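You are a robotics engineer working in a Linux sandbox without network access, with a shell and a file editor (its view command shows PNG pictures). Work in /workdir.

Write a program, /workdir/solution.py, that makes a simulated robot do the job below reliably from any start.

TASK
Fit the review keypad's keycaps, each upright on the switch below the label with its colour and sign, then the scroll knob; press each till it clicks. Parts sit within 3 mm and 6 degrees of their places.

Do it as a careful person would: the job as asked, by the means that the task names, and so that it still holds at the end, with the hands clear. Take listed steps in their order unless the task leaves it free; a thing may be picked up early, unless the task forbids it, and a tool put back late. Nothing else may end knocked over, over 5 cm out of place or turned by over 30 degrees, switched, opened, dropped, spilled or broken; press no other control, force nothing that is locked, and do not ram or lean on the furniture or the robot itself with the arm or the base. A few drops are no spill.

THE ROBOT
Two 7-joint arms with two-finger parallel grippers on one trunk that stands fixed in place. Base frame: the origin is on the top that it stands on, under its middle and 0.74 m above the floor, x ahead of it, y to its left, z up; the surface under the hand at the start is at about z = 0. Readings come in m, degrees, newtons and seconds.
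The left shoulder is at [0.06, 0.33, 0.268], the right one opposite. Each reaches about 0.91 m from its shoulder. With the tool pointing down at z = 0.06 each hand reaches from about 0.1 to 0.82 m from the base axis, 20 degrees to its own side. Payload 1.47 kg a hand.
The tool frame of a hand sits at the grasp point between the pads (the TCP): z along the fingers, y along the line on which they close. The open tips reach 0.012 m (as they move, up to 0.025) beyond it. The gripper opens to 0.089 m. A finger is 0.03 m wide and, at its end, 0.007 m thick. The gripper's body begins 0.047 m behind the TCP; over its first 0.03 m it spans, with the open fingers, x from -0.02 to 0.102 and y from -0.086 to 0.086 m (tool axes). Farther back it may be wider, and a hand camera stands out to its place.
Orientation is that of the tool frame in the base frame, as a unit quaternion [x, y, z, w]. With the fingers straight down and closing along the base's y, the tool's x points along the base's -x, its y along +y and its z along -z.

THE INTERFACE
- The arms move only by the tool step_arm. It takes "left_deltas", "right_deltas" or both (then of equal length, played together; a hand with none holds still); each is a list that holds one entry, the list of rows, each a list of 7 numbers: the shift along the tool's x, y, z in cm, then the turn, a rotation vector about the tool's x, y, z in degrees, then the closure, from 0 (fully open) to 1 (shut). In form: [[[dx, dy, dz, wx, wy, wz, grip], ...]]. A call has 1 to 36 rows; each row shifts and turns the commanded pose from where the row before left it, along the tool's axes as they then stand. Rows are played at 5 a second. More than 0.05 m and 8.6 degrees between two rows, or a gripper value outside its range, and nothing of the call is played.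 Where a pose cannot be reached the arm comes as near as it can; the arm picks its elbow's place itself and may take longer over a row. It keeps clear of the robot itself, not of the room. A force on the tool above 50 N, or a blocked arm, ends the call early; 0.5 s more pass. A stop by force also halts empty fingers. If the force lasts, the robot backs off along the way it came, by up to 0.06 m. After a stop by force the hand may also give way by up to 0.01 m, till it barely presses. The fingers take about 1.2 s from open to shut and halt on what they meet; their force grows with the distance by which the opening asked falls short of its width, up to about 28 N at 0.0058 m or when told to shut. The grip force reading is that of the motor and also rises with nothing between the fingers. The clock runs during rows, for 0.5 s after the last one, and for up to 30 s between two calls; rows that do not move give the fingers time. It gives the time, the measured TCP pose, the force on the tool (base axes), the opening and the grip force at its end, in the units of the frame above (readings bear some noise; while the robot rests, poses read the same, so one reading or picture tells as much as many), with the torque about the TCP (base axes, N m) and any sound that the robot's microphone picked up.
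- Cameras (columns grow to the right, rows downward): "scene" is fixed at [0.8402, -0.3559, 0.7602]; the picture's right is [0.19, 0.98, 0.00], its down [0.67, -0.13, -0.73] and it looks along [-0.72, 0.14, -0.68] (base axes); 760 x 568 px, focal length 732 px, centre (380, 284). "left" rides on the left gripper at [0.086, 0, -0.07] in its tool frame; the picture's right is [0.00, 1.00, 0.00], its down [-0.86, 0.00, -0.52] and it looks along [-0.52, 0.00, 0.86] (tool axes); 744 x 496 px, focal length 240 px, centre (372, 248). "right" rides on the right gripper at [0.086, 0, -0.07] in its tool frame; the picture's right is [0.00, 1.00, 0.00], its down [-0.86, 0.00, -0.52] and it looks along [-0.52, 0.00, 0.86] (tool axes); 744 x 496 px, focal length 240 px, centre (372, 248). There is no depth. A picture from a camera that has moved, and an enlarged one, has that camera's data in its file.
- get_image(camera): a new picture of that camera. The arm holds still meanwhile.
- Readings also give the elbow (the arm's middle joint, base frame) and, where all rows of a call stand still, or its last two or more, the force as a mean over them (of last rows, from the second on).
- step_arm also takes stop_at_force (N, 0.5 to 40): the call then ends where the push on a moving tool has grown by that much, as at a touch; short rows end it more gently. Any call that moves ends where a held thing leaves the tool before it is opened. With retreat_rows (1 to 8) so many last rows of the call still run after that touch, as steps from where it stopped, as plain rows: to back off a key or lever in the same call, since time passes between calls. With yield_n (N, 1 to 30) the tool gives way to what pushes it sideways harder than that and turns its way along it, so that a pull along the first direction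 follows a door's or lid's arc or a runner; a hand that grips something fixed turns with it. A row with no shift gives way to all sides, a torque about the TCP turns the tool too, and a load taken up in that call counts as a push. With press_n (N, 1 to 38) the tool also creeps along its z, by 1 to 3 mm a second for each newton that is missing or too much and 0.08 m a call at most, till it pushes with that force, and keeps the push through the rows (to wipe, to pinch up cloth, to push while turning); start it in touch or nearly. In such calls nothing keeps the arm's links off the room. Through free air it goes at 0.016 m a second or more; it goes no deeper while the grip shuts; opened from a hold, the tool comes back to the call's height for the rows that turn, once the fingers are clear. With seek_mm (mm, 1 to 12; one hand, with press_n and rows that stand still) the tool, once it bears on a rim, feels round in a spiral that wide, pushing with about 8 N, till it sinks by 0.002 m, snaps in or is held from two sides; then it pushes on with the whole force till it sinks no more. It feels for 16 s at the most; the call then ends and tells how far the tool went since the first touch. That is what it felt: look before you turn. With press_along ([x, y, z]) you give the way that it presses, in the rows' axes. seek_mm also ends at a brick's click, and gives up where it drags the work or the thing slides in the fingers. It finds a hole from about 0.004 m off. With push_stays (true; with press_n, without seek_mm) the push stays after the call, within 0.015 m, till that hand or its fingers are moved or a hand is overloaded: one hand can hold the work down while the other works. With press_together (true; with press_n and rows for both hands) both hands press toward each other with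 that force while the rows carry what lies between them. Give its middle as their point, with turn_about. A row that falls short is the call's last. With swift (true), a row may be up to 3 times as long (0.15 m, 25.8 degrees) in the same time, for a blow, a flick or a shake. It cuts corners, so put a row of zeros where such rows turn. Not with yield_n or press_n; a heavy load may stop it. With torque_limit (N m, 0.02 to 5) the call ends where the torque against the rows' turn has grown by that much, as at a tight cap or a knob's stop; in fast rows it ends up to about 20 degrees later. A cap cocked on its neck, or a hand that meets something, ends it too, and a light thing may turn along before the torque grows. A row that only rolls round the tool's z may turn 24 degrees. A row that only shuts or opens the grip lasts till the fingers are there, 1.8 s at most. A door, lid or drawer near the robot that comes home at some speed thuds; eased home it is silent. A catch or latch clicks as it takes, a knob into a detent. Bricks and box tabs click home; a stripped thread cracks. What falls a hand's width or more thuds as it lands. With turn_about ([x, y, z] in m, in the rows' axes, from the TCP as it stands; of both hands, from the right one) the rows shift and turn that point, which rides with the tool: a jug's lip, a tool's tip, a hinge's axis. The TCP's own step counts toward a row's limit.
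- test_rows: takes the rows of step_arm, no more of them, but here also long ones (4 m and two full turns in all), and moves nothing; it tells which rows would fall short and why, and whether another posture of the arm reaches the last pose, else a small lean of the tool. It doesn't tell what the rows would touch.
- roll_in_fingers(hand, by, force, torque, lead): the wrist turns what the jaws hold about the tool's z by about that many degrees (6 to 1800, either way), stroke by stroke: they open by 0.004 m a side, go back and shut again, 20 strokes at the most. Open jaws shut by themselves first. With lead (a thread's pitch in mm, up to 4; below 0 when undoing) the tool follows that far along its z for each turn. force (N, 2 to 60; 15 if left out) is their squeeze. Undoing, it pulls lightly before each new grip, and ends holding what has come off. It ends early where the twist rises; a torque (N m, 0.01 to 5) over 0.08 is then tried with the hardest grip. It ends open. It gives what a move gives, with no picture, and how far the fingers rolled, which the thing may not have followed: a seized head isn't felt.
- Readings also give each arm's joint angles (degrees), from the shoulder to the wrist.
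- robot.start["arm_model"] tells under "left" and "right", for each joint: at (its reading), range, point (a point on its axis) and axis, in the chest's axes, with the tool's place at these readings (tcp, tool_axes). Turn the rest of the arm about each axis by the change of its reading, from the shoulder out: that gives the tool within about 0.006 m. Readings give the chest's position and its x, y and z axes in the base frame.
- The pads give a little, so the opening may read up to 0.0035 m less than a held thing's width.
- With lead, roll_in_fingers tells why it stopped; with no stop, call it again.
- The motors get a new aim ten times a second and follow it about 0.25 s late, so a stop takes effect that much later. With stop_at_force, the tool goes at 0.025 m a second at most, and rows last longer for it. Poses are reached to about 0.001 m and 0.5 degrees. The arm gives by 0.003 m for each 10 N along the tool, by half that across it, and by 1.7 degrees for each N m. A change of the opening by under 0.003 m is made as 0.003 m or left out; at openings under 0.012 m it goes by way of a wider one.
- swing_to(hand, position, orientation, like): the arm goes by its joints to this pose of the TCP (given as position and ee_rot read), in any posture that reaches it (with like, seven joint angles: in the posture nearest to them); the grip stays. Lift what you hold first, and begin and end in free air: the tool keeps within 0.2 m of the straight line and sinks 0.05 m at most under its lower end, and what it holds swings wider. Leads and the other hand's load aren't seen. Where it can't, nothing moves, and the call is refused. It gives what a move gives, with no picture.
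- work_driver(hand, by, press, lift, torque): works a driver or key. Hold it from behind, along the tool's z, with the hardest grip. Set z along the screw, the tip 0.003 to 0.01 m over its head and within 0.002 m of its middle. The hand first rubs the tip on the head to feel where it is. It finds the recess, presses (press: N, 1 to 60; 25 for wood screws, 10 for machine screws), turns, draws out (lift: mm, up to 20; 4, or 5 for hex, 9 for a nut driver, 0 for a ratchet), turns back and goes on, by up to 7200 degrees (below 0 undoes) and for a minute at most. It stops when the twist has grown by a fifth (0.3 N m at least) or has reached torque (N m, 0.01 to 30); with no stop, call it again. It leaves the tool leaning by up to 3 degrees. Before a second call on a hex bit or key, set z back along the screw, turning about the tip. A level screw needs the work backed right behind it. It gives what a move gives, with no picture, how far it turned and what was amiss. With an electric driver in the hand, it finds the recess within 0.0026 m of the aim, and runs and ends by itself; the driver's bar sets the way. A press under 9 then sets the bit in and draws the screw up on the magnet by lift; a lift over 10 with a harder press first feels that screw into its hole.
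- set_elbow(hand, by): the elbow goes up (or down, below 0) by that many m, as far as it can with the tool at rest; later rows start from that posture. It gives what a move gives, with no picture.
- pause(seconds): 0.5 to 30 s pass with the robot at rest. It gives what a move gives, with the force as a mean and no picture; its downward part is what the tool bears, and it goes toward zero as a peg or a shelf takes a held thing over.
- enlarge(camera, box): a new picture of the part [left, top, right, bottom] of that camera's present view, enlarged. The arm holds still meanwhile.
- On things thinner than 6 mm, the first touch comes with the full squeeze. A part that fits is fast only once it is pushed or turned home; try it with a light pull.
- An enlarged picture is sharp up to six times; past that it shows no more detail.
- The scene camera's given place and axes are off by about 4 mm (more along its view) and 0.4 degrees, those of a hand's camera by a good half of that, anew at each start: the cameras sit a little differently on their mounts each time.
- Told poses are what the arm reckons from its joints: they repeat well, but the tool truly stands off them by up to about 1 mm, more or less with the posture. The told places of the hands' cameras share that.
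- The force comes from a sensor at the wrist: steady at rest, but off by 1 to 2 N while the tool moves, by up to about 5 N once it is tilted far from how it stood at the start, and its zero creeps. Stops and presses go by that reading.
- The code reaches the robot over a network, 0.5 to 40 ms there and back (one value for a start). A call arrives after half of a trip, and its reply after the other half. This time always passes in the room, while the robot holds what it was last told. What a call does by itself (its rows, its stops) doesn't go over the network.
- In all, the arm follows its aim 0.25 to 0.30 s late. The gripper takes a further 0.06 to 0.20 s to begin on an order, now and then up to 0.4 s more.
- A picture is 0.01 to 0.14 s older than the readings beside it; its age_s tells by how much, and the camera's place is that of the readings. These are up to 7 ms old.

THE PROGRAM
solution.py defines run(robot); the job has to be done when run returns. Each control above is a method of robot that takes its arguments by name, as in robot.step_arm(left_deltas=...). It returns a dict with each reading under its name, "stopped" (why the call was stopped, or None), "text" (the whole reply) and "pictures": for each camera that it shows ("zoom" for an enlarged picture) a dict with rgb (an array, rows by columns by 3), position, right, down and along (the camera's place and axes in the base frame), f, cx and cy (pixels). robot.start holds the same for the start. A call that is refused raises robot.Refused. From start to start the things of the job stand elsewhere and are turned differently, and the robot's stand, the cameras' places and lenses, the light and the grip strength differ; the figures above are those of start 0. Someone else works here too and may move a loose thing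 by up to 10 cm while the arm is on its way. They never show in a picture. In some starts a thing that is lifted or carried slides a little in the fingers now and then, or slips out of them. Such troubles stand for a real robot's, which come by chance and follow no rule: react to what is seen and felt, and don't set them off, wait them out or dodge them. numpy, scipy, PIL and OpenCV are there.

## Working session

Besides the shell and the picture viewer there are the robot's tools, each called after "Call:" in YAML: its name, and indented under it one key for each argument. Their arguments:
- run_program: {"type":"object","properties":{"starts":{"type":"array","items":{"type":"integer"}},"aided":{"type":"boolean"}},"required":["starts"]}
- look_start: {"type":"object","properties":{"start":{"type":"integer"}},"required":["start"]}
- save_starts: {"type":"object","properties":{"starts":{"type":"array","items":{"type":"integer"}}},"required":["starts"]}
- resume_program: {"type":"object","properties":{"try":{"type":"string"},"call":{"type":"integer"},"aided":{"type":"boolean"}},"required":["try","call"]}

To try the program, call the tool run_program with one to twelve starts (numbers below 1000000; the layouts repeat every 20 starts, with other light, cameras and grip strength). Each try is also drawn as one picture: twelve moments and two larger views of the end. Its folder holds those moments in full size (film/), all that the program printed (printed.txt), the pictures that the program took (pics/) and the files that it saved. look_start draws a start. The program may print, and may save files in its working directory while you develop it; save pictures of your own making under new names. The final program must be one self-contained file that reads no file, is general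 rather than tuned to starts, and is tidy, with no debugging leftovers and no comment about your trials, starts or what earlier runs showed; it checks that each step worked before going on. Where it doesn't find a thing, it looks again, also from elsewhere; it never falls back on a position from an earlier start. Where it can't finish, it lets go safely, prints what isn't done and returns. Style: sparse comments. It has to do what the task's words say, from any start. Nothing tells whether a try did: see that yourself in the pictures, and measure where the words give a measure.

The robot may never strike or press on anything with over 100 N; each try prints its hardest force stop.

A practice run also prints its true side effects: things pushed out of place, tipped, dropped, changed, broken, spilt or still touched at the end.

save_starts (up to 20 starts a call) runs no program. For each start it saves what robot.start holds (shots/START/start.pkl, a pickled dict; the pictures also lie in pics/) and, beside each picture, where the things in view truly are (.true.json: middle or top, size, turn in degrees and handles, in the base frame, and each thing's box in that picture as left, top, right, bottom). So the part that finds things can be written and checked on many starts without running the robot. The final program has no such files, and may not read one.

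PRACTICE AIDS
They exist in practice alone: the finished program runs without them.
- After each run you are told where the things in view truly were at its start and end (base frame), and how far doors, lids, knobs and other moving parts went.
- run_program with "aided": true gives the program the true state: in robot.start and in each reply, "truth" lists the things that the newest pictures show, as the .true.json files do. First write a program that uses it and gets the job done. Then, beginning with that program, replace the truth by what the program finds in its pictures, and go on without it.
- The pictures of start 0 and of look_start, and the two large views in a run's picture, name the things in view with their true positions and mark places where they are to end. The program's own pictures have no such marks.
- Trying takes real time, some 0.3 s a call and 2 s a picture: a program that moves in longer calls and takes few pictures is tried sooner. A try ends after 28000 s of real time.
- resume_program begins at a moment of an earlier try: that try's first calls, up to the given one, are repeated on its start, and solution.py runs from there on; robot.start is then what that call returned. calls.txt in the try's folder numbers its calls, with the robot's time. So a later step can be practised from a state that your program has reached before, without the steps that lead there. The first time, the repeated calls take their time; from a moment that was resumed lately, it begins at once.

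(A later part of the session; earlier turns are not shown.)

View /workdir/dev/m0.png

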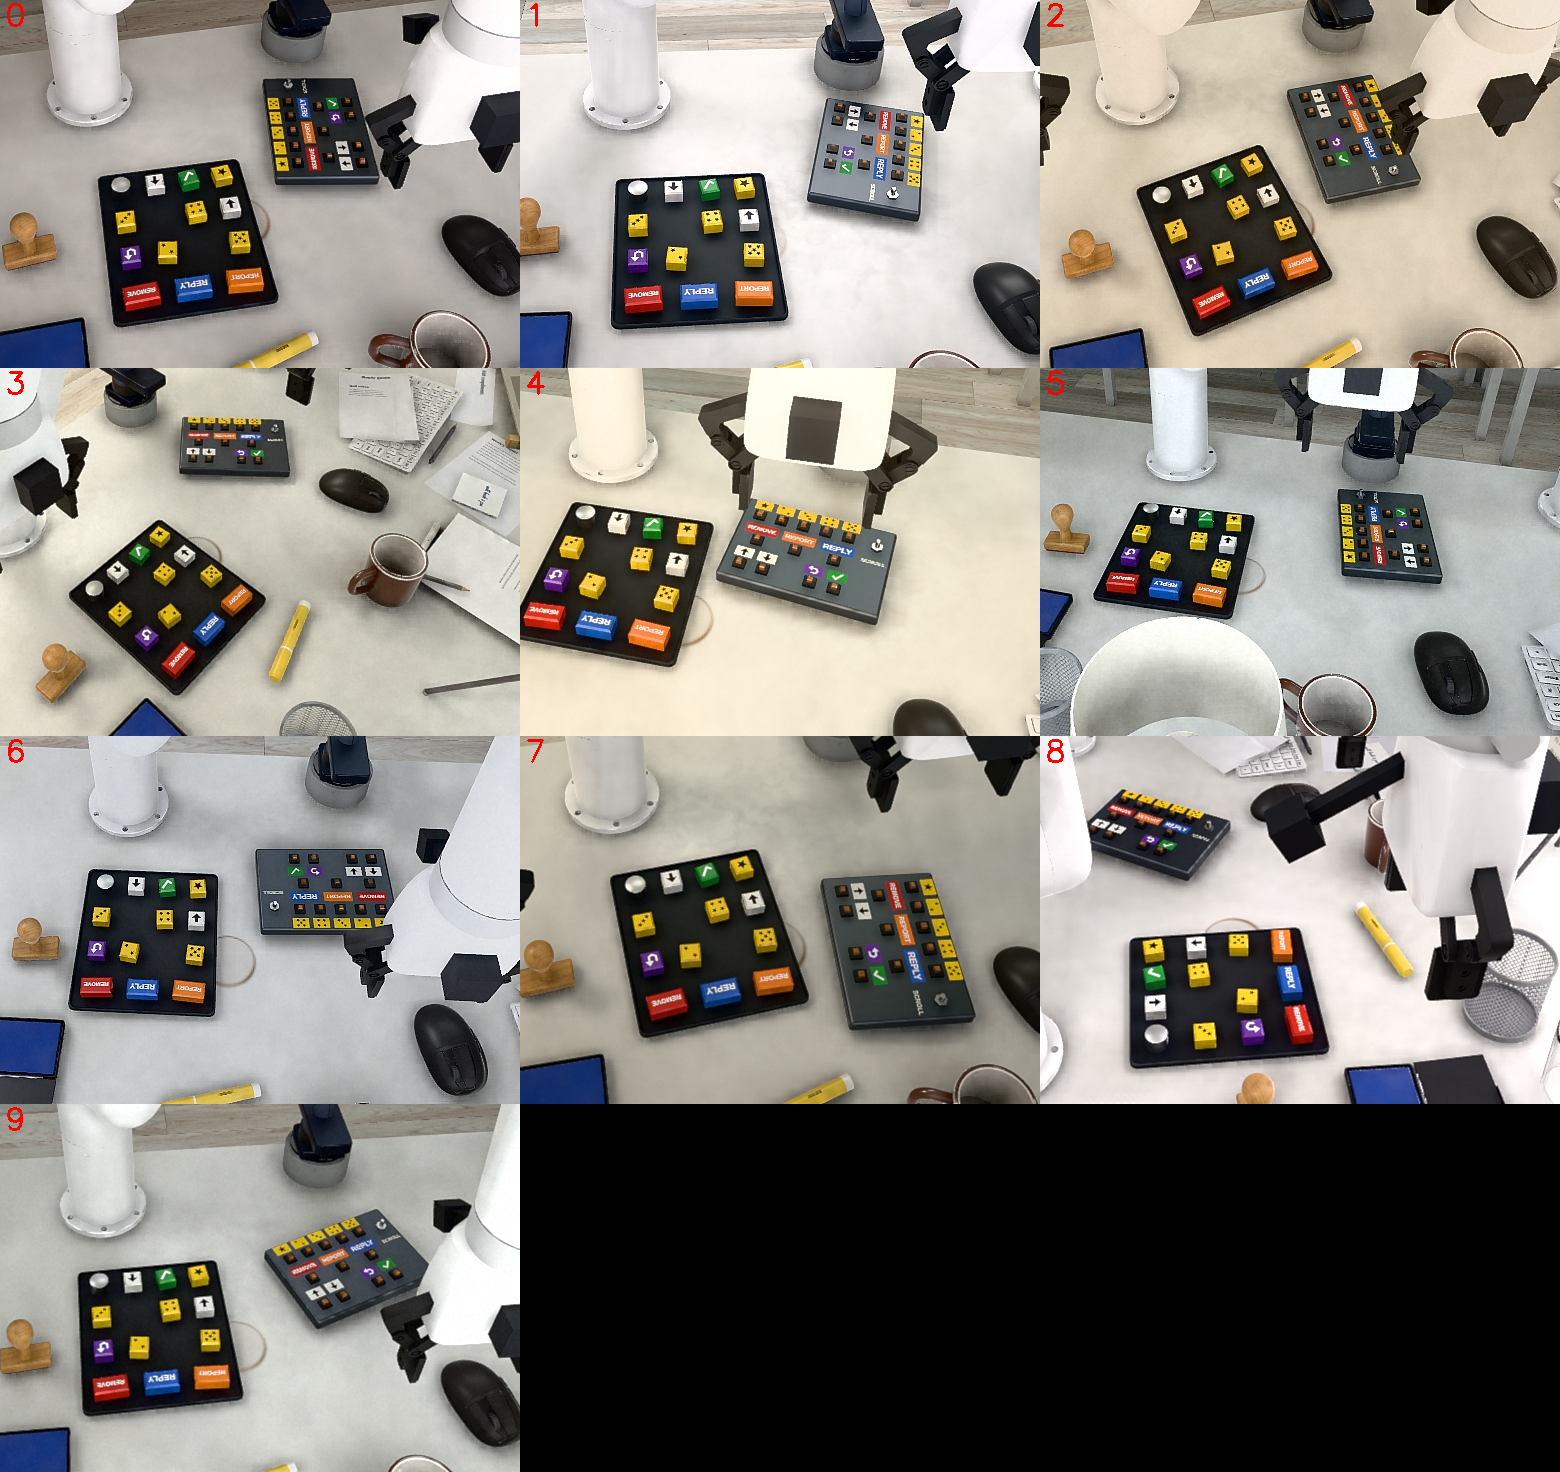

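View /workdir/dev/m1.png

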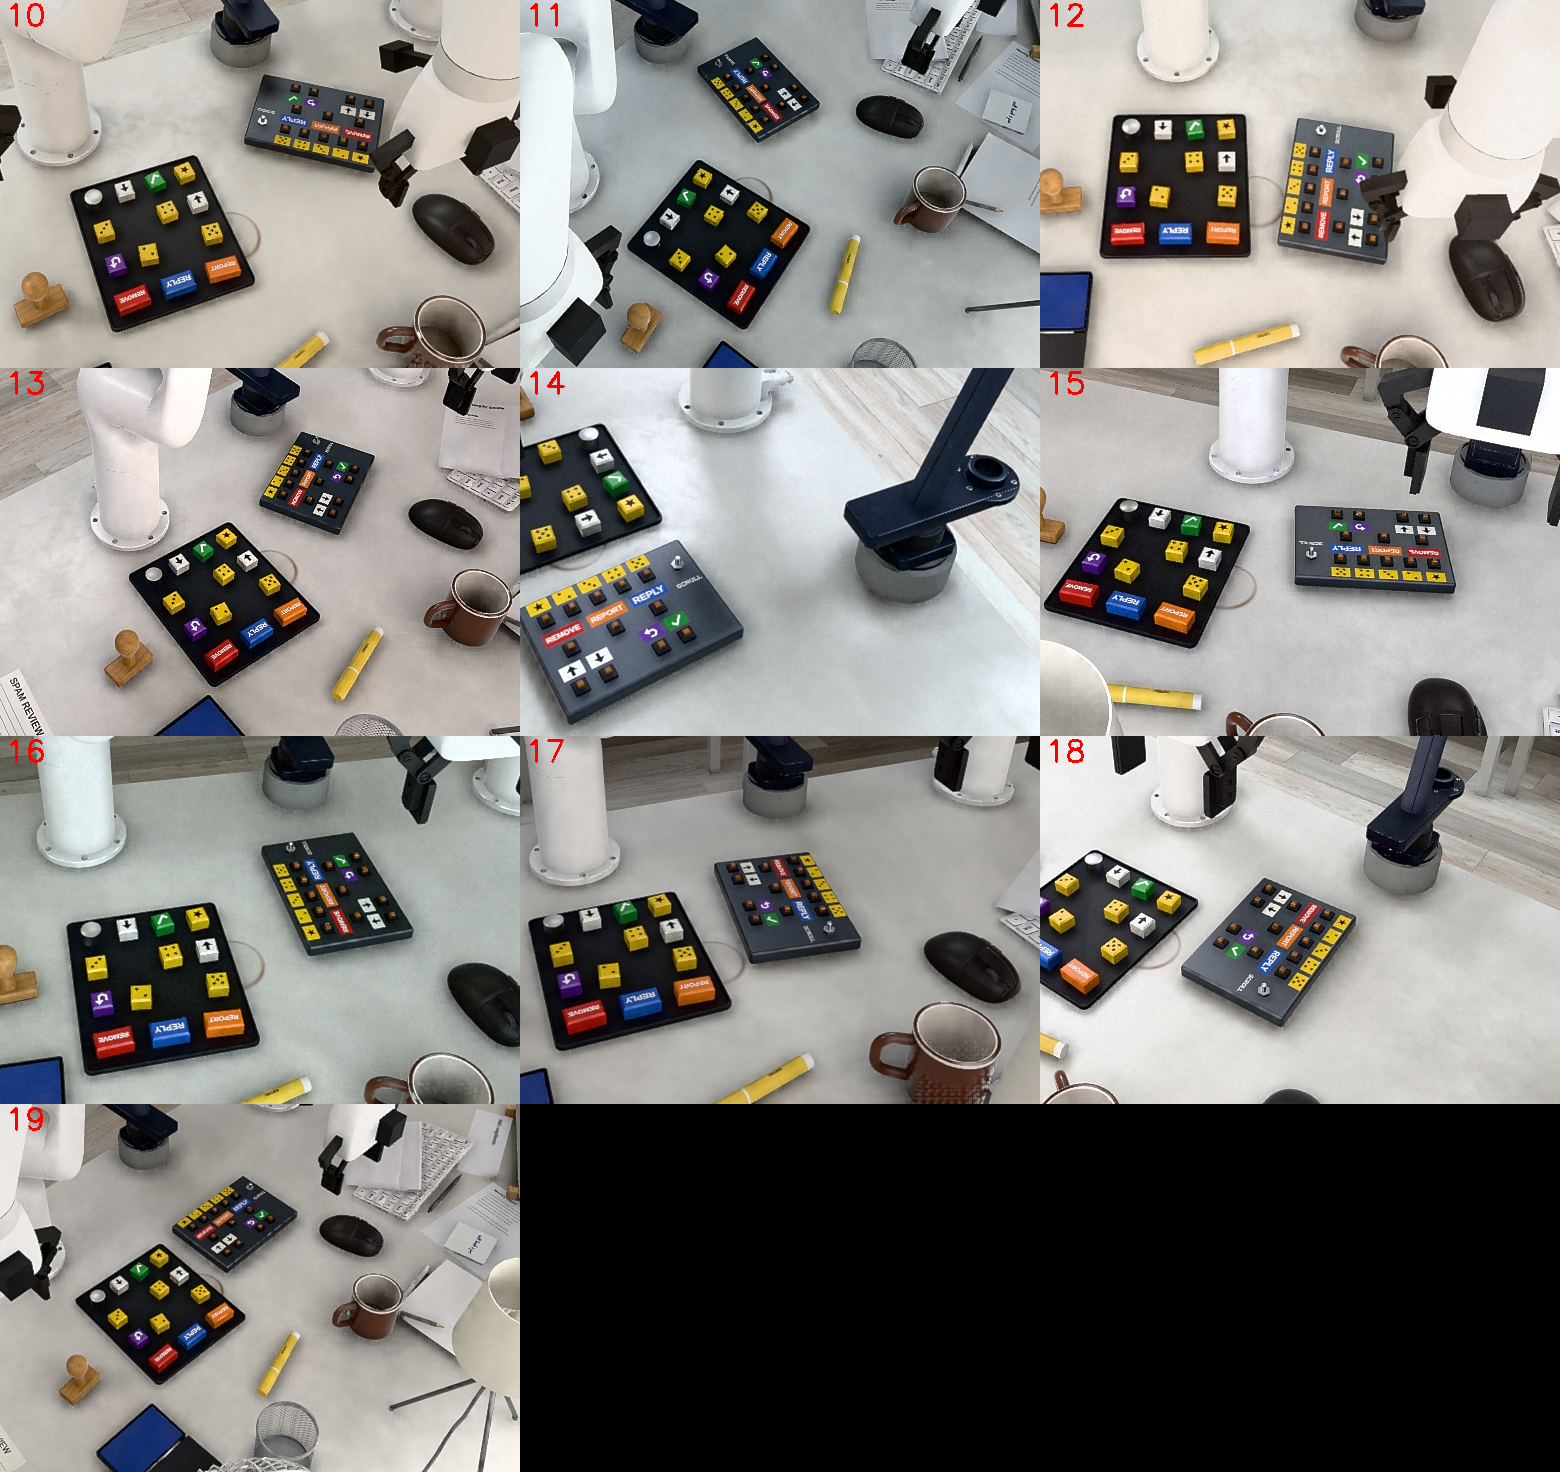

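```bash
cd /workdir; cat > dev/base.py <<'E'
import numpy as np, cv2, pickle, time
from scipy.spatial.transform import Rotation as Rot

def down(yaw):
    """tool pointing down; yaw = direction of tool x in base (deg)"""
    c,s=np.cos(np.radians(yaw)),np.sin(np.radians(yaw))
    return np.array([[c,s,0],[s,-c,0],[0,0,-1.]])

class Arm:
    def __init__(s,robot,side):
        s.r=robot; s.side=side; s.last=robot.start; s.grip=0.0
        s.p,s.R=s.meas()
    def meas(s):
        return np.array(s.last[s.side+'_position']),Rot.from_quat(s.last[s.side+'_ee_rot']).as_matrix()
    def rows(s,p,R,grip,step=0.04,ang=8,n=None):
        rv=Rot.from_matrix(s.R.T@R).as_rotvec()
        if n is None: n=max(1,int(np.ceil(max(np.linalg.norm(p-s.p)/step,np.degrees(np.linalg.norm(rv))/ang))))
        out=[];Rc=s.R.copy()
        for i in range(n):
            d=Rc.T@((p-s.p)/n)
            out.append([*(d*100),*np.degrees(rv/n),grip]); Rc=Rc@Rot.from_rotvec(rv/n).as_matrix()
        return [[float(v) for v in r] for r in out]
    def go(s,p=None,R=None,grip=None,step=0.04,ang=8,n=None,hold=0,show=True,**kw):
        p=s.p if p is None else np.array(p,float); R=s.R if R is None else R
        if grip is not None: s.grip=grip
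        rows=s.rows(p,R,s.grip,step,ang,n)+[[0,0,0,0,0,0,s.grip]]*hold
        for i in range(0,len(rows),36):
            s.last=s.r.step_arm(**{s.side+'_deltas':[rows[i:i+36]]},**kw)
        s.p,s.R=p.copy(),R.copy()
        if show: s.show(p)
        return s.last
    def show(s,p=None):
        L=s.last;k=s.side
        print('t',L['clock'],'cmd',None if p is None else np.round(p,4),'pos',L[k+'_position'],'q',L[k+'_ee_rot'],'F',L[k+'_wrist_force'],'T',L[k+'_ft_torque'],'open',L[k+'_opening'],L[k+'_finger_force'],'J',L[k+'_joint angles'],'stop',L['stopped'],'pics',list(L.get('pictures',{})))
E
cat dev/base.py > solution.py; cat >> solution.py <<'E'

def run(robot):
    T={t['name']:t for t in robot.start['truth']} if isinstance(robot.start['truth'],list) else robot.start['truth']
    print(T)
    L=Arm(robot,'left');A=Arm(robot,'right')
    t0=time.time()
    L.go([0.35,0.35,0.3])
    print(L.last['text'],time.time()-t0)
    kp=np.array(T['review keypad']['centre'])
    c=np.array(T['four-star keycap']['centre'])
    A.go([c[0]+0.09,c[1]-0.02,0.2],down(180))
    t0=time.time()
    r=robot.get_image(camera='right');print(r['text'],time.time()-t0)
    t0=time.time()
    r=robot.enlarge(camera='right',box=[248,20,496,185]);print(r['text'],time.time()-t0,{k:(v if k!='rgb' else v.shape) for k,v in r['pictures']['zoom'].items()})
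    A.go([c[0]+0.09,c[1]-0.02,0.10],down(180))
    r=robot.get_image(camera='right')
    r=robot.enlarge(camera='right',box=[200,0,544,260]);print({k:(v if k!='rgb' else v.shape) for k,v in r['pictures']['zoom'].items()})
    A.go([c[0],c[1],0.06],down(180))
    r=robot.get_image(camera='right')
    A.go(grip=0.6,hold=4)
    r=robot.get_image(camera='right')
    A.go(grip=0.75,hold=4)
    r=robot.get_image(camera='right')
    r=robot.enlarge(camera='right',box=[280,200,464,350]);print({k:(v if k!='rgb' else v.shape) for k,v in r['pictures']['zoom'].items()})
    A.go([c[0],c[1],0.12],grip=0)
    A.go([kp[0]+0.08,kp[1],0.12])
    r=robot.get_image(camera='right')
    r=robot.enlarge(camera='right',box=[200,0,544,300])
    A.go([kp[0]+0.03,kp[1],0.09])
    r=robot.get_image(camera='right')
    r=robot.enlarge(camera='right',box=[250,50,494,300])
    r=robot.get_image(camera='scene')
E
```

```text
(no output)
```

Call:
run_program:
  starts: [7]
  aided: true

```text
start 7: the program ran to its end; ended at 16 s after 22 calls; force stops 0; side effects: none; picture: runs/003_start7/film.png
truly, at the start (base frame, m): review keypad middle [0.348, -0.038, 0.017], turned -6.0 degrees; one-star keycap middle [0.212, -0.185, 0.012], turned -81.0 degrees; two-star keycap middle [0.321, -0.267, 0.012], turned -95.0 degrees; three-star keycap middle [0.271, -0.314, 0.012], turned 3.0 degrees; four-star keycap middle [0.266, -0.226, 0.012], turned -83.0 degrees; five-star keycap middle [0.316, -0.18, 0.012], turned -92.0 degrees; remove keycap middle [0.375, -0.302, 0.012], turned -84.0 degrees; report keycap middle [0.368, -0.183, 0.012], turned -91.0 degrees; reply keycap middle [0.371, -0.242, 0.012], turned -87.0 degrees; up keycap middle [0.217, -0.273, 0.012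], turned -87.0 degrees; down keycap middle [0.264, -0.183, 0.012], turned -87.0 degrees; undo keycap middle [0.323, -0.311, 0.012], turned -177.0 degrees; done keycap middle [0.214, -0.229, 0.012], turned -78.0 degrees; scroll knob middle [0.219, -0.317, 0.013], turned -87.0 degrees; rubber stamp middle [0.32, -0.43, 0.039], turned -85.0 degrees; desk fan vanes middle [0.687, -0.544, 0.265], turned to 0.0 degrees (shut 0.0, open 180.0)
truly, at the end (base frame, m): review keypad middle [0.348, -0.038, 0.017], turned -6.0 degrees; one-star keycap middle [0.212, -0.185, 0.012], turned -81.0 degrees; two-star keycap middle [0.321, -0.267, 0.012], turned -95.0 degrees; three-star keycap middle [0.271, -0.314, 0.012], turned 3.0 degrees; four-star keycap middle [0.266, -0.226, 0.012], turned -83.0 degrees; five-star keycap middle [0.316, -0.18, 0.012], turned -92.0 degrees; remove keycap middle [0.375, -0.302, 0.012], turned -84.0 degrees; report keycap middle [0.368, -0.183, 0.012], turned -91.0 degrees; reply keycap middle [0.371, -0.242, 0.012], turned -87.0 degrees; up keycap middle [0.217, -0.273, 0.012], turned -87.0 degrees; down keycap middle [0.264, -0.183, 0.012], turned -87.0 degrees; undo keycap middle [0.323, -0.311, 0.012], turned -177.0 degrees; done keycap middle [0.214, -0.229, 0.012], turned -78.0 degrees; scroll knob middle [0.219, -0.317, 0.013], turned -87.0 degrees; right mouse button middle [0.46, 0.089, 0.023], slid to -0.0 (shut 0.0, open 0.001); mug middle [0.549, -0.04, 0.038], turned -115.0 degrees
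truly, parts that move: desk fan vanes turns from 0 (shut) to 180 (open) degrees: 0 at the start, 0 to 0 on the way, 0 at the end; right mouse button slides from 0 (shut) to 1 (open) mm: -0 at the start, -0 to -0 on the way, -0 at the end
-0.1, 0.2] T [0.02, 0.01, 0.0] open 0.0888 0.0 J [-42.2, -49.3, 49.5, 147.5, 36.7, 73.4, 163.0] stop None pics []
taken 1.1723065376281738
3.00 times; it has an f, cx and cy of its own 0.8831384181976318 {'position': array([ 0.2705, -0.2455,  0.2703]), 'right': array([-0.0019,  1.    , -0.0037]), 'down': array([0.8565, 0.0036, 0.5162]), 'along': array([ 0.5162, -0.0022, -0.8565]), 'f': 719.2, 'cx': 372.0, 'cy': 684.5, 'age_s': 0.047, 'rgb': (496, 744, 3)}
t 6.2 cmd [ 0.356 -0.246  0.1  ] pos [0.3556, -0.2463, 0.1008] q [-0.001, 1.0, 0.0, -0.003] F [0.0, 0.0, 0.4] T [0.0, -0.01, 0.01] open 0.0888 0.0 J [-45.6, -39.4, 64.5, 156.2, 45.4, 53.6, 161.3] stop None pics []
{'position': array([ 0.271 , -0.246 ,  0.1714]), 'right': array([-0.0024,  1.    , -0.0019]), 'down': array([0.8578, 0.003 , 0.5141]), 'along': array([ 5.141e-01, -4.000e-04, -8.578e-01]), 'f': 457.3, 'cx': 372.0, 'cy': 473.1, 'age_s': 0.037, 'rgb': (496, 744, 3)}
t 7.5 cmd [ 0.266 -0.226  0.06 ] pos [0.291, -0.2315, 0.0714] q [0.0, 1.0, 0.0, -0.001] F [-0.1, -0.2, 0.2] T [0.04, -0.02, 0.0] open 0.0888 0.1 J [-29.9, -48.0, 63.9, 167.4, 55.0, 54.5, 164.1] stop None pics []
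t 9.9 cmd [ 0.266 -0.226  0.06 ] pos [0.2912, -0.2314, 0.0714] q [-0.001, 1.0, 0.0, -0.001] F [-0.2, -0.2, 0.2] T [0.03, -0.03, -0.01] open 0.036 0.1 J [-29.9, -47.9, 63.9, 167.3, 55.0, 54.5, 164.1] stop None pics []
t 11.7 cmd [ 0.266 -0.226  0.06 ] pos [0.2912, -0.2314, 0.0713] q [-0.001, 1.0, 0.0, -0.001] F [-0.1, 0.0, 0.3] T [0.02, -0.01, 0.0] open 0.0221 0.1 J [-29.9, -47.9, 63.9, 167.3, 55.0, 54.5, 164.1] stop None pics []
{'position': array([ 0.2061, -0.2311,  0.1416]), 'right': array([-0.0017,  1.    , -0.0014]), 'down': array([0.8568, 0.0022, 0.5158]), 'along': array([ 5.158e-01, -3.000e-04, -8.568e-01]), 'f': 792.7, 'cx': 372.0, 'cy': 158.7, 'age_s': 0.022, 'rgb': (496, 744, 3)}
t 13.3 cmd [ 0.266 -0.226  0.12 ] pos [0.2911, -0.2319, 0.1313] q [-0.002, 1.0, 0.002, 0.0] F [-0.4, -0.2, 0.1] T [0.03, -0.05, 0.0] open 0.0888 0.1 J [-27.1, -57.1, 51.2, 163.6, 45.0, 68.2, 166.3] stop None pics []
t 15.3 cmd [ 0.428 -0.038  0.12 ] pos [0.4532, -0.0436, 0.1308] q [-0.001, 1.0, 0.0, -0.002] F [-0.3, -0.1, 0.2] T [0.02, -0.05, 0.0] open 0.0888 0.1 J [-71.8, -58.4, 90.0, 116.5, 61.2, 76.7, 175.1] stop None pics []
t 16.3 cmd [ 0.378 -0.038  0.09 ] pos [0.4034, -0.0435, 0.1017] q [-0.001, 1.0, 0.003, 0.001] F [-0.2, 0.0, 0.3] T [0.02, -0.03, 0.01] open 0.0888 0.1 J [-61.5, -61.0, 88.8, 126.5, 65.7, 74.1, 175.0] stop None pics []
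```

```bash
cd /workdir/runs/003_start7; ls -R . | head -80; head -c 5000 printed.txt; cat calls.txt
```

```text
.:
calls.txt
film
film.png
pics
printed.txt
solution.py

./film:
00_0s.png
01_0s.png
02_5s.png
03_5s.png
04_5s.png
05_12s.png
06_12s.png
07_16s.png
08_16s.png
09_16s.png
10_16s.png
11_16s.png

./pics:
000_left.json
000_left.png
000_right.json
000_right.png
000_scene.json
000_scene.png
003_right.json
003_right.png
004_zoom.json
004_zoom.png
007_right.json
007_right.png
008_zoom.json
008_zoom.png
010_right.json
010_right.png
012_right.json
012_right.png
015_right.json
015_right.png
016_zoom.json
016_zoom.png
019_right.json
019_right.png
020_zoom.json
020_zoom.png
022_right.json
022_right.png
023_zoom.json
023_zoom.png
024_scene.json
024_scene.png
{'review keypad': {'name': 'review keypad', 'centre': [0.348, -0.038, 0.017], 'size': [0.19, 0.136, 0.034], 'yaw': -6.0, 'tilt': 0, 'foot_top_z': [0.0, 0.034]}, 'one-star keycap': {'name': 'one-star keycap', 'centre': [0.212, -0.185, 0.012], 'size': [0.022, 0.022, 0.016], 'yaw': -81.0, 'tilt': 0, 'foot_top_z': [0.004, 0.02]}, 'two-star keycap': {'name': 'two-star keycap', 'centre': [0.321, -0.267, 0.012], 'size': [0.022, 0.022, 0.016], 'yaw': -95.0, 'tilt': 0, 'foot_top_z': [0.004, 0.02]}, 'three-star keycap': {'name': 'three-star keycap', 'centre': [0.271, -0.314, 0.012], 'size': [0.022, 0.022, 0.016], 'yaw': 3.0, 'tilt': 0, 'foot_top_z': [0.004, 0.02]}, 'four-star keycap': {'name': 'four-star keycap', 'centre': [0.266, -0.226, 0.012], 'size': [0.022, 0.022, 0.016], 'yaw': -83.0, 'tilt': 0, 'foot_top_z': [0.004, 0.02]}, 'five-star keycap': {'name': 'five-star keycap', 'centre': [0.316, -0.18, 0.012], 'size': [0.022, 0.022, 0.016], 'yaw': -92.0, 'tilt': 0, 'foot_top_z': [0.004, 0.02]}, 'remove keycap': {'name': 'remove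 keycap', 'centre': [0.375, -0.302, 0.012], 'size': [0.04, 0.022, 0.016], 'yaw': -84.0, 'tilt': 0, 'foot_top_z': [0.004, 0.02]}, 'report keycap': {'name': 'report keycap', 'centre': [0.368, -0.183, 0.012], 'size': [0.04, 0.022, 0.016], 'yaw': -91.0, 'tilt': 0, 'foot_top_z': [0.004, 0.02]}, 'reply keycap': {'name': 'reply keycap', 'centre': [0.371, -0.242, 0.012], 'size': [0.04, 0.022, 0.016], 'yaw': -87.0, 'tilt': 0, 'foot_top_z': [0.004, 0.02]}, 'up keycap': {'name': 'up keycap', 'centre': [0.217, -0.273, 0.012], 'size': [0.022, 0.022, 0.016], 'yaw': -87.0, 'tilt': 0, 'foot_top_z': [0.004, 0.02]}, 'down keycap': {'name': 'down keycap', 'centre': [0.264, -0.183, 0.012], 'size': [0.022, 0.022, 0.016], 'yaw': -87.0, 'tilt': 0, 'foot_top_z': [0.004, 0.02]}, 'undo keycap': {'name': 'undo keycap', 'centre': [0.323, -0.311, 0.012], 'size': [0.022, 0.022, 0.016], 'yaw': -177.0, 'tilt': 0, 'foot_top_z': [0.004, 0.02]}, 'done keycap': {'name': 'done keycap', 'centre': [0.214, -0.229, 0.012], 'size': [0.022, 0.022, 0.016], 'yaw': -78.0, 'tilt': 0, 'foot_top_z': [0.004, 0.02]}, 'scroll knob': {'name': 'scroll knob', 'centre': [0.219, -0.317, 0.013], 'size': [0.024, 0.024, 0.018], 'yaw': -87.0, 'tilt': 0, 'foot_top_z': [0.004, 0.022]}, 'rubber stamp': {'name': 'rubber stamp', 'centre': [0.32, -0.43, 0.039], 'size': [0.062, 0.032, 0.078], 'yaw': -85.0, 'tilt': 0, 'foot_top_z': [0.0, 0.078], 'handles': [[0.32, -0.43, 0.061]]}, 'desk fan vanes': {'name': 'desk fan vanes', 'centre': [0.687, -0.544, 0.265], 'moves': 'turns', 'axis': [0.91, -0.42, 0.0], 'pivot': [0.711, -0.556, 0.265], 'now': 0.0, 'shut_open': [0.0, 180.0]}}
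t 3.0 cmd [0.35 0.35 0.3 ] pos [0.3495, 0.3498, 0.3001] q [-0.001, 1.0, -0.001, 0.0] F [0.2, 0.1, -0.1] T [0.0, 0.04, 0.0] open 0.0888 0.1 J [28.4, -41.7, -23.2, 137.3, -15.2, 82.3, -167.3] stop None pics []
clock: 3.0
left_position: [0.3495, 0.3498, 0.3001]
left_ee_rot: [-0.001, 1.0, -0.001, 0.0]
left_wrist_force: [0.2, 0.1, -0.1]
left_ft_torque: [0.0, 0.04, 0.0]
left_opening: 0.0888
left_finger_force: 0.1
left_joint angles: [28.4, -41.7, -23.2, 137.3, -15.2, 82.3, -167.3]
left_elbow: [-0.0702, 0.424, 0.5191]
right_position: [0.4238, -0.4798, 0.27]
right_ee_rot: [-0.001, 1.0, 0.001, -0.001]
right_wrist_force: [0.3, -0.1, 0.0]
right_ft_torque: [0.02, 0.05, 0.0]
right_opening: 0.0888
right_finger_force: 0.1
right_joint angles: [-66.8, -21.1, 38.8, 126.1, 13.7, 71.3, 145.5]
right_elbow: [0.064, -0.2549, 0.5559]
left joints allow a turn about the tool's z of: [80.0, -360.0]
chest position: [-0.0, -0.0, 0.2677]
chest axes: [[1.0, 0.0001, 0.0], [-0.0001, 1.0, 0.0], [0.0, 0.0, 1.0]] 4.433394908905029
t 4.9 cmd [ 0.356 -0.246  0.2  ] pos [0.3557, -0.2459, 0.1997] q [-0.001, 1.0, -0.002, -0.001] F [0.0, -0.1, 0.2] T [0.02, 0.01, 0.0] open 0.0888 0.0 J [-42.2, -49.3, 49.5, 147.5, 36.7, 73.4, 163.0] stop None pics []
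taken 1.1723065376281738
3.00 times; it has an f, cx and cy of its own 0.8831384181976318 {'position': array([ 0.2705, -0.2455,  0.2703]), 'right': array([-0.0019,  1.    , -0.0037]), 'down': array([0.8565, 0.0036, 0.5162]), 'along': array([ 0.5162, -0.0022, -0.8565]), 'f': 719.2, 'cx': 372.0, 'cy': 684.5, 'age_s': 0.047, 'rgb': (496, 744, 3)}
t 6.2 cmd [ 0.356 -0.246  0.1  ] pos [0.3556, -0.2463, 0.1008] q [-0.001, 1.0, 0.0, -0.003] F [0.0, 0.0, 0.4] T [0.0, -0.01, 0.01] open 0.0888 0.0 J [-45.6, -39.4, 64.5, 156.2, 45.4, 53.6, 161.3] stop None pics []
{'position': array([ 0.271 , -0.246 ,  0.1714]), 'right': array([-0.0024,  1.    , -0.0019]), 'down': array([0.8578, 0.003 , 0.5141]), 'along': array([ 5.141e-01, -4.000e-04, -8.578e-01]), 'f': 457.3, 'cx': 372.0, 'cy': 473.1, 'age_s': 0.037, 'rgb': (496, 744, 3)}
t 7.5 cmd [ 0.266 -0.226  0.06 ] pos [0.291, -0.2315, 0.0714] q [0.0, 1.0, 0.0, -0.001] F [-0.1, -0.2, 0.2] T [0.04, -0.02, 0.0] open 0.0888 0.1 J [-29.9, -48.0, 63.9, 167.4, 55.0, 54.5, 164.1] stop None pics []
t 9.9 cmd [ 0.266 -0.226  0.06 ] pos [0.2912, -0.2314, 0.0714] q [-1 3.0 s step_arm
2 4.9 s step_arm
3 5.0 s get_image
4 5.0 s enlarge
5 6.2 s step_arm
6 6.2 s get_image
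7 6.3 s enlarge
8 7.5 s step_arm
9 7.5 s get_image
10 9.9 s step_arm
11 9.9 s get_image
12 11.7 s step_arm
13 11.7 s get_image
14 11.8 s enlarge
15 13.3 s step_arm
16 15.3 s step_arm
17 15.3 s get_image
18 15.4 s enlarge
19 16.3 s step_arm
20 16.4 s get_image
21 16.4 s enlarge
22 16.5 s get_image
```

View /workdir/runs/003_start7/film.png

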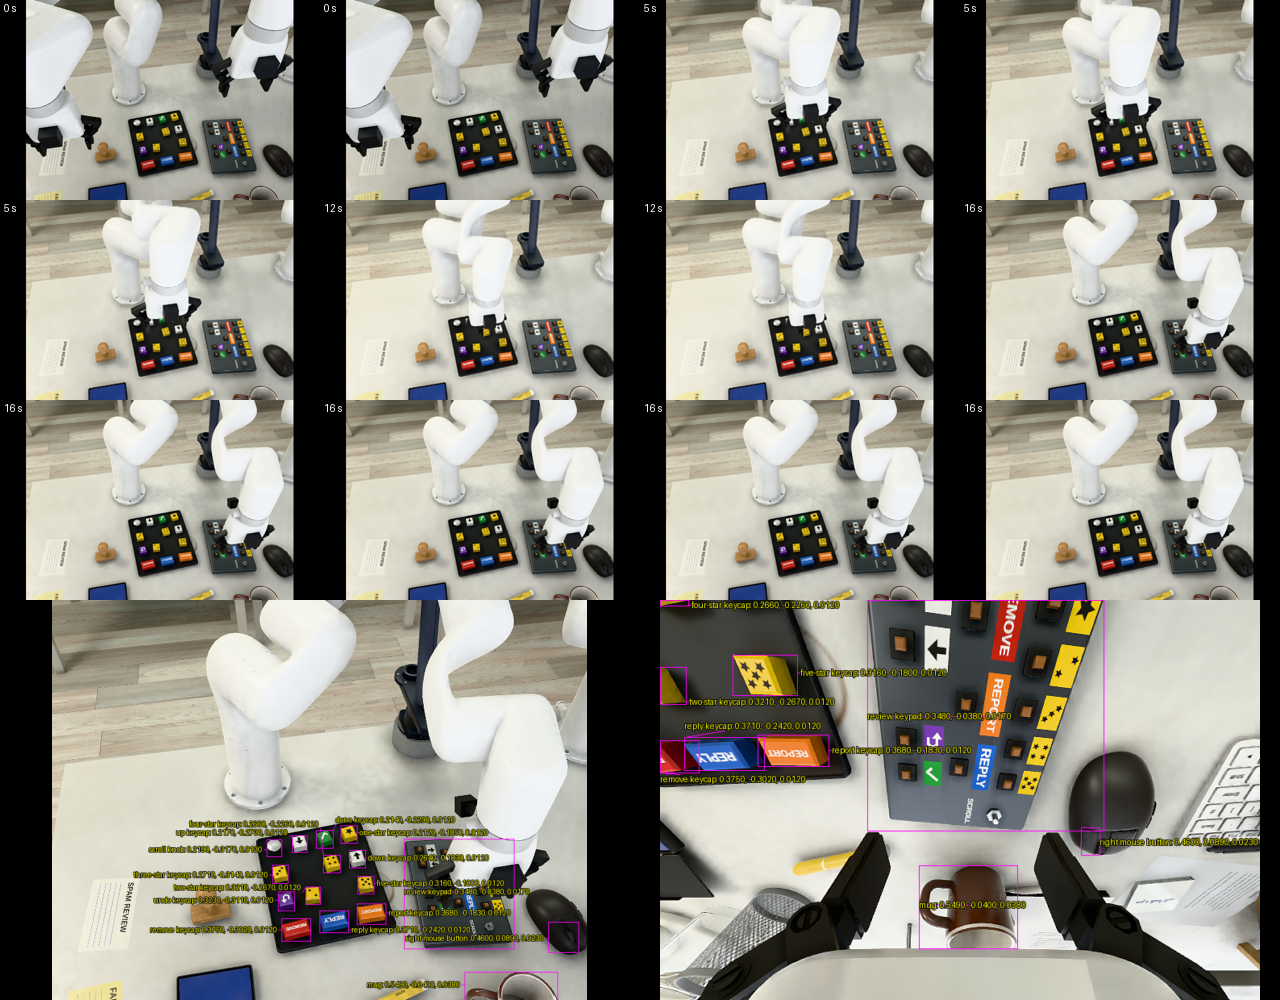

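View /workdir/runs/003_start7/pics/008_zoom.png

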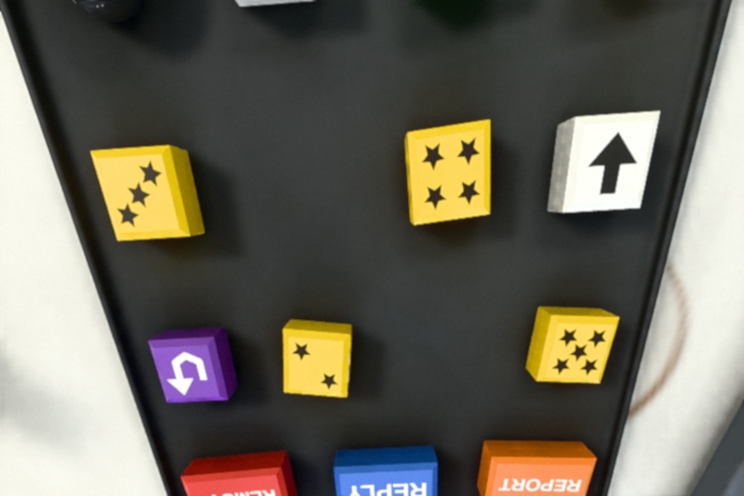

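View /workdir/runs/003_start7/pics/023_zoom.png

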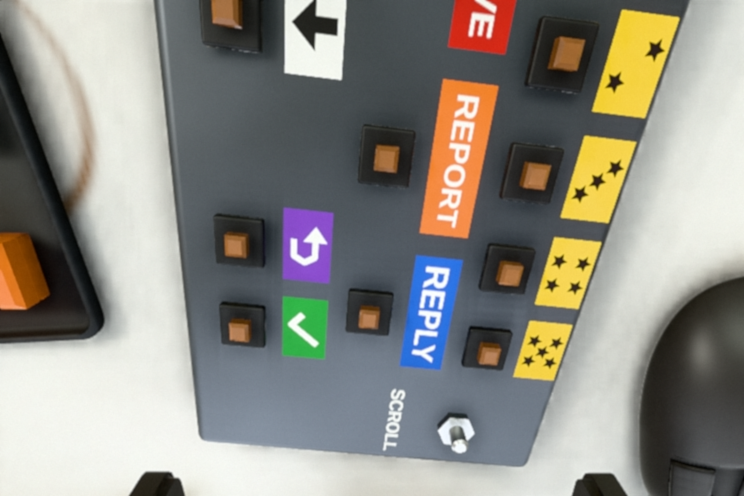

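View /workdir/runs/003_start7/pics/015_right.png

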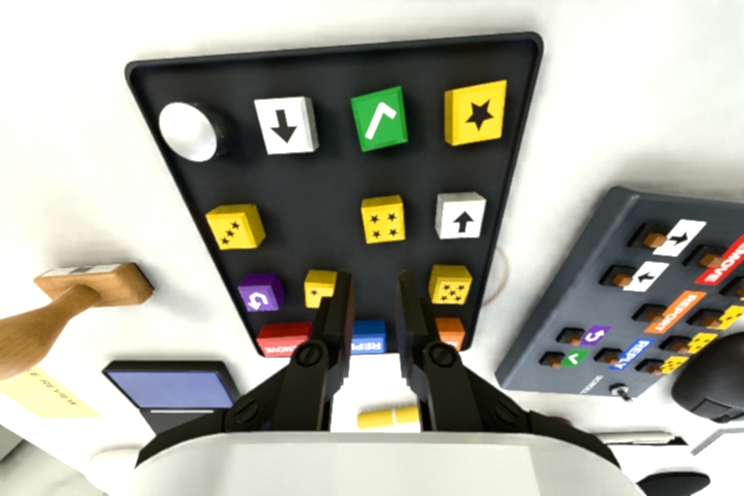

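View /workdir/runs/003_start7/pics/004_zoom.png

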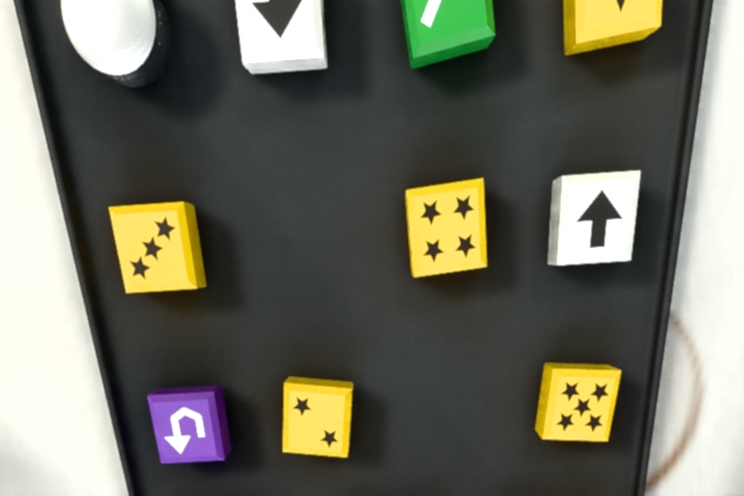

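```bash
cd /workdir; cat dev/base.py > solution.py; cat >> solution.py <<'E'

def run(robot):
    L=Arm(robot,'left');A=Arm(robot,'right')
    L.go([0.35,0.35,0.3],show=False)
    A.go([0.36,-0.3,0.15],show=False)
    def test(A,p,R):
        rows=A.rows(np.array(p),R,0.7,n=1)
        t0=time.time()
        try:
            r=robot.test_rows(**{A.side+'_deltas':[rows]})
            return r['text'].replace('\n',' / ')+' %.1f'%(time.time()-t0), r
        except robot.Refused as e: return 'refused '+str(e),None
    for yaw in (180,90,-90,0):
        for x in (0.30,0.25,0.22,0.19):
            s,r=test(A,[x,-0.33,0.03],down(yaw))
            print(yaw,x,s)
    print(r)
E
```

```text
(no output)
```

Call:
run_program:
  starts: [7]
  aided: true

```text
start 7: the program ran to its end; ended at 6 s after 18 calls; force stops 0; side effects: none; picture: runs/004_start7/film.png
truly, at the start (base frame, m): review keypad middle [0.348, -0.038, 0.017], turned -6.0 degrees; one-star keycap middle [0.212, -0.185, 0.012], turned -81.0 degrees; two-star keycap middle [0.321, -0.267, 0.012], turned -95.0 degrees; three-star keycap middle [0.271, -0.314, 0.012], turned 3.0 degrees; four-star keycap middle [0.266, -0.226, 0.012], turned -83.0 degrees; five-star keycap middle [0.316, -0.18, 0.012], turned -92.0 degrees; remove keycap middle [0.375, -0.302, 0.012], turned -84.0 degrees; report keycap middle [0.368, -0.183, 0.012], turned -91.0 degrees; reply keycap middle [0.371, -0.242, 0.012], turned -87.0 degrees; up keycap middle [0.217, -0.273, 0.012], turned -87.0 degrees; down keycap middle [0.264, -0.183, 0.012], turned -87.0 degrees; undo keycap middle [0.323, -0.311, 0.012], turned -177.0 degrees; done keycap middle [0.214, -0.229, 0.012], turned -78.0 degrees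; scroll knob middle [0.219, -0.317, 0.013], turned -87.0 degrees; rubber stamp middle [0.32, -0.43, 0.039], turned -85.0 degrees; desk fan vanes middle [0.687, -0.544, 0.265], turned to 0.0 degrees (shut 0.0, open 180.0)
truly, at the end (base frame, m): review keypad middle [0.348, -0.038, 0.017], turned -6.0 degrees; one-star keycap middle [0.212, -0.185, 0.012], turned -81.0 degrees; two-star keycap middle [0.321, -0.267, 0.012], turned -95.0 degrees; three-star keycap middle [0.271, -0.314, 0.012], turned 3.0 degrees; four-star keycap middle [0.266, -0.226, 0.012], turned -83.0 degrees; five-star keycap middle [0.316, -0.18, 0.012], turned -92.0 degrees; remove keycap middle [0.375, -0.302, 0.012], turned -84.0 degrees; report keycap middle [0.368, -0.183, 0.012], turned -91.0 degrees; reply keycap middle [0.371, -0.242, 0.012], turned -87.0 degrees; up keycap middle [0.217, -0.273, 0.012], turned -87.0 degrees; down keycap middle [0.264, -0.183, 0.012], turned -87.0 degrees; undo keycap middle [0.323, -0.311, 0.012], turned -177.0 degrees; done keycap middle [0.214, -0.229, 0.012], turned -78.0 degrees; scroll knob middle [0.219, -0.317, 0.013], turned -87.0 degrees; keycap tray middle [0.293, -0.247, 0.004], turned -87.0 degrees; rubber stamp middle [0.32, -0.43, 0.039], turned -85.0 degrees
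truly, parts that move: desk fan vanes turns from 0 (shut) to 180 (open) degrees: 0 at the start, 0 to 0 on the way, 0 at the end
 end (1 is at the shoulder); short by 0.045 m and 37.0 degrees; another posture of the arm reaches the last pose)', 'truth': [{'name': 'review keypad', 'centre': [0.348, -0.038, 0.017], 'size': [0.19, 0.136, 0.034], 'yaw': -6.0, 'tilt': 0, 'foot_top_z': [0.0, 0.034]}, {'name': 'one-star keycap', 'centre': [0.212, -0.185, 0.012], 'size': [0.022, 0.022, 0.016], 'yaw': -81.0, 'tilt': 0, 'foot_top_z': [0.004, 0.02]}, {'name': 'two-star keycap', 'centre': [0.321, -0.267, 0.012], 'size': [0.022, 0.022, 0.016], 'yaw': -95.0, 'tilt': 0, 'foot_top_z': [0.004, 0.02]}, {'name': 'three-star keycap', 'centre': [0.271, -0.314, 0.012], 'size': [0.022, 0.022, 0.016], 'yaw': 3.0, 'tilt': 0, 'foot_top_z': [0.004, 0.02]}, {'name': 'four-star keycap', 'centre': [0.266, -0.226, 0.012], 'size': [0.022, 0.022, 0.016], 'yaw': -83.0, 'tilt': 0, 'foot_top_z': [0.004, 0.02]}, {'name': 'five-star keycap', 'centre': [0.316, -0.18, 0.012], 'size': [0.022, 0.022, 0.016], 'yaw': -92.0, 'tilt': 0, 'foot_top_z': [0.004, 0.02]}, {'name': 'remove keycap', 'centre': [0.375, -0.302, 0.012], 'size': [0.04, 0.022, 0.016], 'yaw': -84.0, 'tilt': 0, 'foot_top_z': [0.004, 0.02]}, {'name': 'report keycap', 'centre': [0.368, -0.183, 0.012], 'size': [0.04, 0.022, 0.016], 'yaw': -91.0, 'tilt': 0, 'foot_top_z': [0.004, 0.02]}, {'name': 'reply keycap', 'centre': [0.371, -0.242, 0.012], 'size': [0.04, 0.022, 0.016], 'yaw': -87.0, 'tilt': 0, 'foot_top_z': [0.004, 0.02]}, {'name': 'up keycap', 'centre': [0.217, -0.273, 0.012], 'size': [0.022, 0.022, 0.016], 'yaw': -87.0, 'tilt': 0, 'foot_top_z': [0.004, 0.02]}, {'name': 'down keycap', 'centre': [0.264, -0.183, 0.012], 'size': [0.022, 0.022, 0.016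], 'yaw': -87.0, 'tilt': 0, 'foot_top_z': [0.004, 0.02]}, {'name': 'undo keycap', 'centre': [0.323, -0.311, 0.012], 'size': [0.022, 0.022, 0.016], 'yaw': -177.0, 'tilt': 0, 'foot_top_z': [0.004, 0.02]}, {'name': 'done keycap', 'centre': [0.214, -0.229, 0.012], 'size': [0.022, 0.022, 0.016], 'yaw': -78.0, 'tilt': 0, 'foot_top_z': [0.004, 0.02]}, {'name': 'scroll knob', 'centre': [0.219, -0.317, 0.013], 'size': [0.024, 0.024, 0.018], 'yaw': -87.0, 'tilt': 0, 'foot_top_z': [0.004, 0.022]}, {'name': 'keycap tray', 'centre': [0.293, -0.247, 0.004], 'size': [0.19, 0.215, 0.008], 'yaw': -87.0, 'tilt': 0, 'foot_top_z': [0.0, 0.008]}, {'name': 'rubber stamp', 'centre': [0.32, -0.43, 0.039], 'size': [0.062, 0.032, 0.078], 'yaw': -85.0, 'tilt': 0, 'foot_top_z': [0.0, 0.078], 'handles': [[0.32, -0.43, 0.061]]}], 'pictures': {}}
```

```bash
cd /workdir/runs; cat $(ls -d 0*|tail -1)/printed.txt
```

```text
180 0.3 every row is in reach 0.3
180 0.25 right hand would fall short: row 1 (row 1: the arm would meet the robot's body; short by 0.021 m and 0.0 degrees; another posture of the arm reaches the last pose) 0.3
180 0.22 right hand would fall short: row 1 (row 1: the arm would meet the robot's body; short by 0.058 m and 0.0 degrees; no clear posture reaches the last pose from here; it does with the tool turned by [0.0, 15.0, 0.0] degrees about the base axes) 0.3
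180 0.19 right hand would fall short: row 1 (row 1: the arm would meet the robot's body; short by 0.084 m and 0.0 degrees; no clear posture reaches the last pose from here; it does with the tool turned by [0.0, 30.0, 0.0] degrees about the base axes) 0.4
90 0.3 right hand would fall short: row 1 (row 1: the arm would meet the robot's body; short by 0.075 m and 49.0 degrees; another posture of the arm reaches the last pose) 1.2
90 0.25 right hand would fall short: row 1 (row 1: the arm would meet the robot's body; short by 0.098 m and 53.0 degrees; another posture of the arm reaches the last pose) 0.4
90 0.22 right hand would fall short: row 1 (row 1: the arm would meet the robot's body; short by 0.113 m and 54.0 degrees; no clear posture reaches the last pose from here; it does with the tool turned by [0.0, 15.0, 0.0] degrees about the base axes) 0.5
90 0.19 right hand would fall short: row 1 (row 1: the arm would meet the robot's body; short by 0.127 m and 54.0 degrees; no clear posture reaches the last pose from here) 0.5
-90 0.3 every row is in reach 0.2
-90 0.25 right hand would fall short: row 1 (row 1: the arm would meet the robot's body; short by 0.02 m and 11.0 degrees; another posture of the arm reaches the last pose) 0.4
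-90 0.22 right hand would fall short: row 1 (row 1: the arm would meet the robot's body; short by 0.051 m and 24.0 degrees; no clear posture reaches the last pose from here; it does with the tool turned by [-11.0, 11.0, 0.0] degrees about the base axes) 0.4
-90 0.19 right hand would fall short: row 1 (row 1: the arm would meet the robot's body; short by 0.08 m and 35.0 degrees; no clear posture reaches the last pose from here) 0.4
0 0.3 every row is in reach 0.2
0 0.25 right hand would fall short: row 1 (row 1: the arm would meet the robot's body; short by 0.007 m and 7.0 degrees; another posture of the arm reaches the last pose) 0.7
0 0.22 right hand would fall short: row 1 (row 1: the arm would meet the robot's body; short by 0.033 m and 32.0 degrees; another posture of the arm reaches the last pose) 0.7
0 0.19 right hand would fall short: row 1 (row 1: joint 2, 4 at its end (1 is at the shoulder); short by 0.045 m and 37.0 degrees; another posture of the arm reaches the last pose) 0.6
{'stopped': None, 'text': 'right hand would fall short: row 1 (row 1: joint 2, 4 at its end (1 is at the shoulder); short by 0.045 m and 37.0 degrees; another posture of the arm reaches the last pose)', 'right hand would fall short': 'row 1 (row 1: joint 2, 4 at its end (1 is at the shoulder); short by 0.045 m and 37.0 degrees; another posture of the arm reaches the last pose)', 'truth': [{'name': 'review keypad', 'centre': [0.348, -0.038, 0.017], 'size': [0.19, 0.136, 0.034], 'yaw': -6.0, 'tilt': 0, 'foot_top_z': [0.0, 0.034]}, {'name': 'one-star keycap', 'centre': [0.212, -0.185, 0.012], 'size': [0.022, 0.022, 0.016], 'yaw': -81.0, 'tilt': 0, 'foot_top_z': [0.004, 0.02]}, {'name': 'two-star keycap', 'centre': [0.321, -0.267, 0.012], 'size': [0.022, 0.022, 0.016], 'yaw': -95.0, 'tilt':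 0, 'foot_top_z': [0.004, 0.02]}, {'name': 'three-star keycap', 'centre': [0.271, -0.314, 0.012], 'size': [0.022, 0.022, 0.016], 'yaw': 3.0, 'tilt': 0, 'foot_top_z': [0.004, 0.02]}, {'name': 'four-star keycap', 'centre': [0.266, -0.226, 0.012], 'size': [0.022, 0.022, 0.016], 'yaw': -83.0, 'tilt': 0, 'foot_top_z': [0.004, 0.02]}, {'name': 'five-star keycap', 'centre': [0.316, -0.18, 0.012], 'size': [0.022, 0.022, 0.016], 'yaw': -92.0, 'tilt': 0, 'foot_top_z': [0.004, 0.02]}, {'name': 'remove keycap', 'centre': [0.375, -0.302, 0.012], 'size': [0.04, 0.022, 0.016], 'yaw': -84.0, 'tilt': 0, 'foot_top_z': [0.004, 0.02]}, {'name': 'report keycap', 'centre': [0.368, -0.183, 0.012], 'size': [0.04, 0.022, 0.016], 'yaw': -91.0, 'tilt': 0, 'foot_top_z': [0.004, 0.02]}, {'name': 'reply keycap', 'centre': [0.371, -0.242, 0.012], 'size': [0.04, 0.022, 0.016], 'yaw': -87.0, 'tilt': 0, 'foot_top_z': [0.004, 0.02]}, {'name': 'up keycap', 'centre': [0.217, -0.273, 0.012], 'size': [0.022, 0.022, 0.016], 'yaw': -87.0, 'tilt': 0, 'foot_top_z': [0.004, 0.02]}, {'name': 'down keycap', 'centre': [0.264, -0.183, 0.012], 'size': [0.022, 0.022, 0.016], 'yaw': -87.0, 'tilt': 0, 'foot_top_z': [0.004, 0.02]}, {'name': 'undo keycap', 'centre': [0.323, -0.311, 0.012], 'size': [0.022, 0.022, 0.016], 'yaw': -177.0, 'tilt': 0, 'foot_top_z': [0.004, 0.02]}, {'name': 'done keycap', 'centre': [0.214, -0.229, 0.012], 'size': [0.022, 0.022, 0.016], 'yaw': -78.0, 'tilt': 0, 'foot_top_z': [0.004, 0.02]}, {'name': 'scroll knob', 'centre': [0.219, -0.317, 0.013], 'size': [0.024, 0.024, 0.018], 'yaw': -87.0, 'tilt': 0, 'foot_top_z': [0.004, 0.022]}, {'name': 'keycap tray', 'centre': [0.293, -0.247, 0.004], 'size': [0.19, 0.215, 0.008], 'yaw': -87.0, 'tilt': 0, 'foot_top_z': [0.0, 0.008]}, {'name': 'rubber stamp', 'centre':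 [0.32, -0.43, 0.039], 'size': [0.062, 0.032, 0.078], 'yaw': -85.0, 'tilt': 0, 'foot_top_z': [0.0, 0.078], 'handles': [[0.32, -0.43, 0.061]]}], 'pictures': {}}
```

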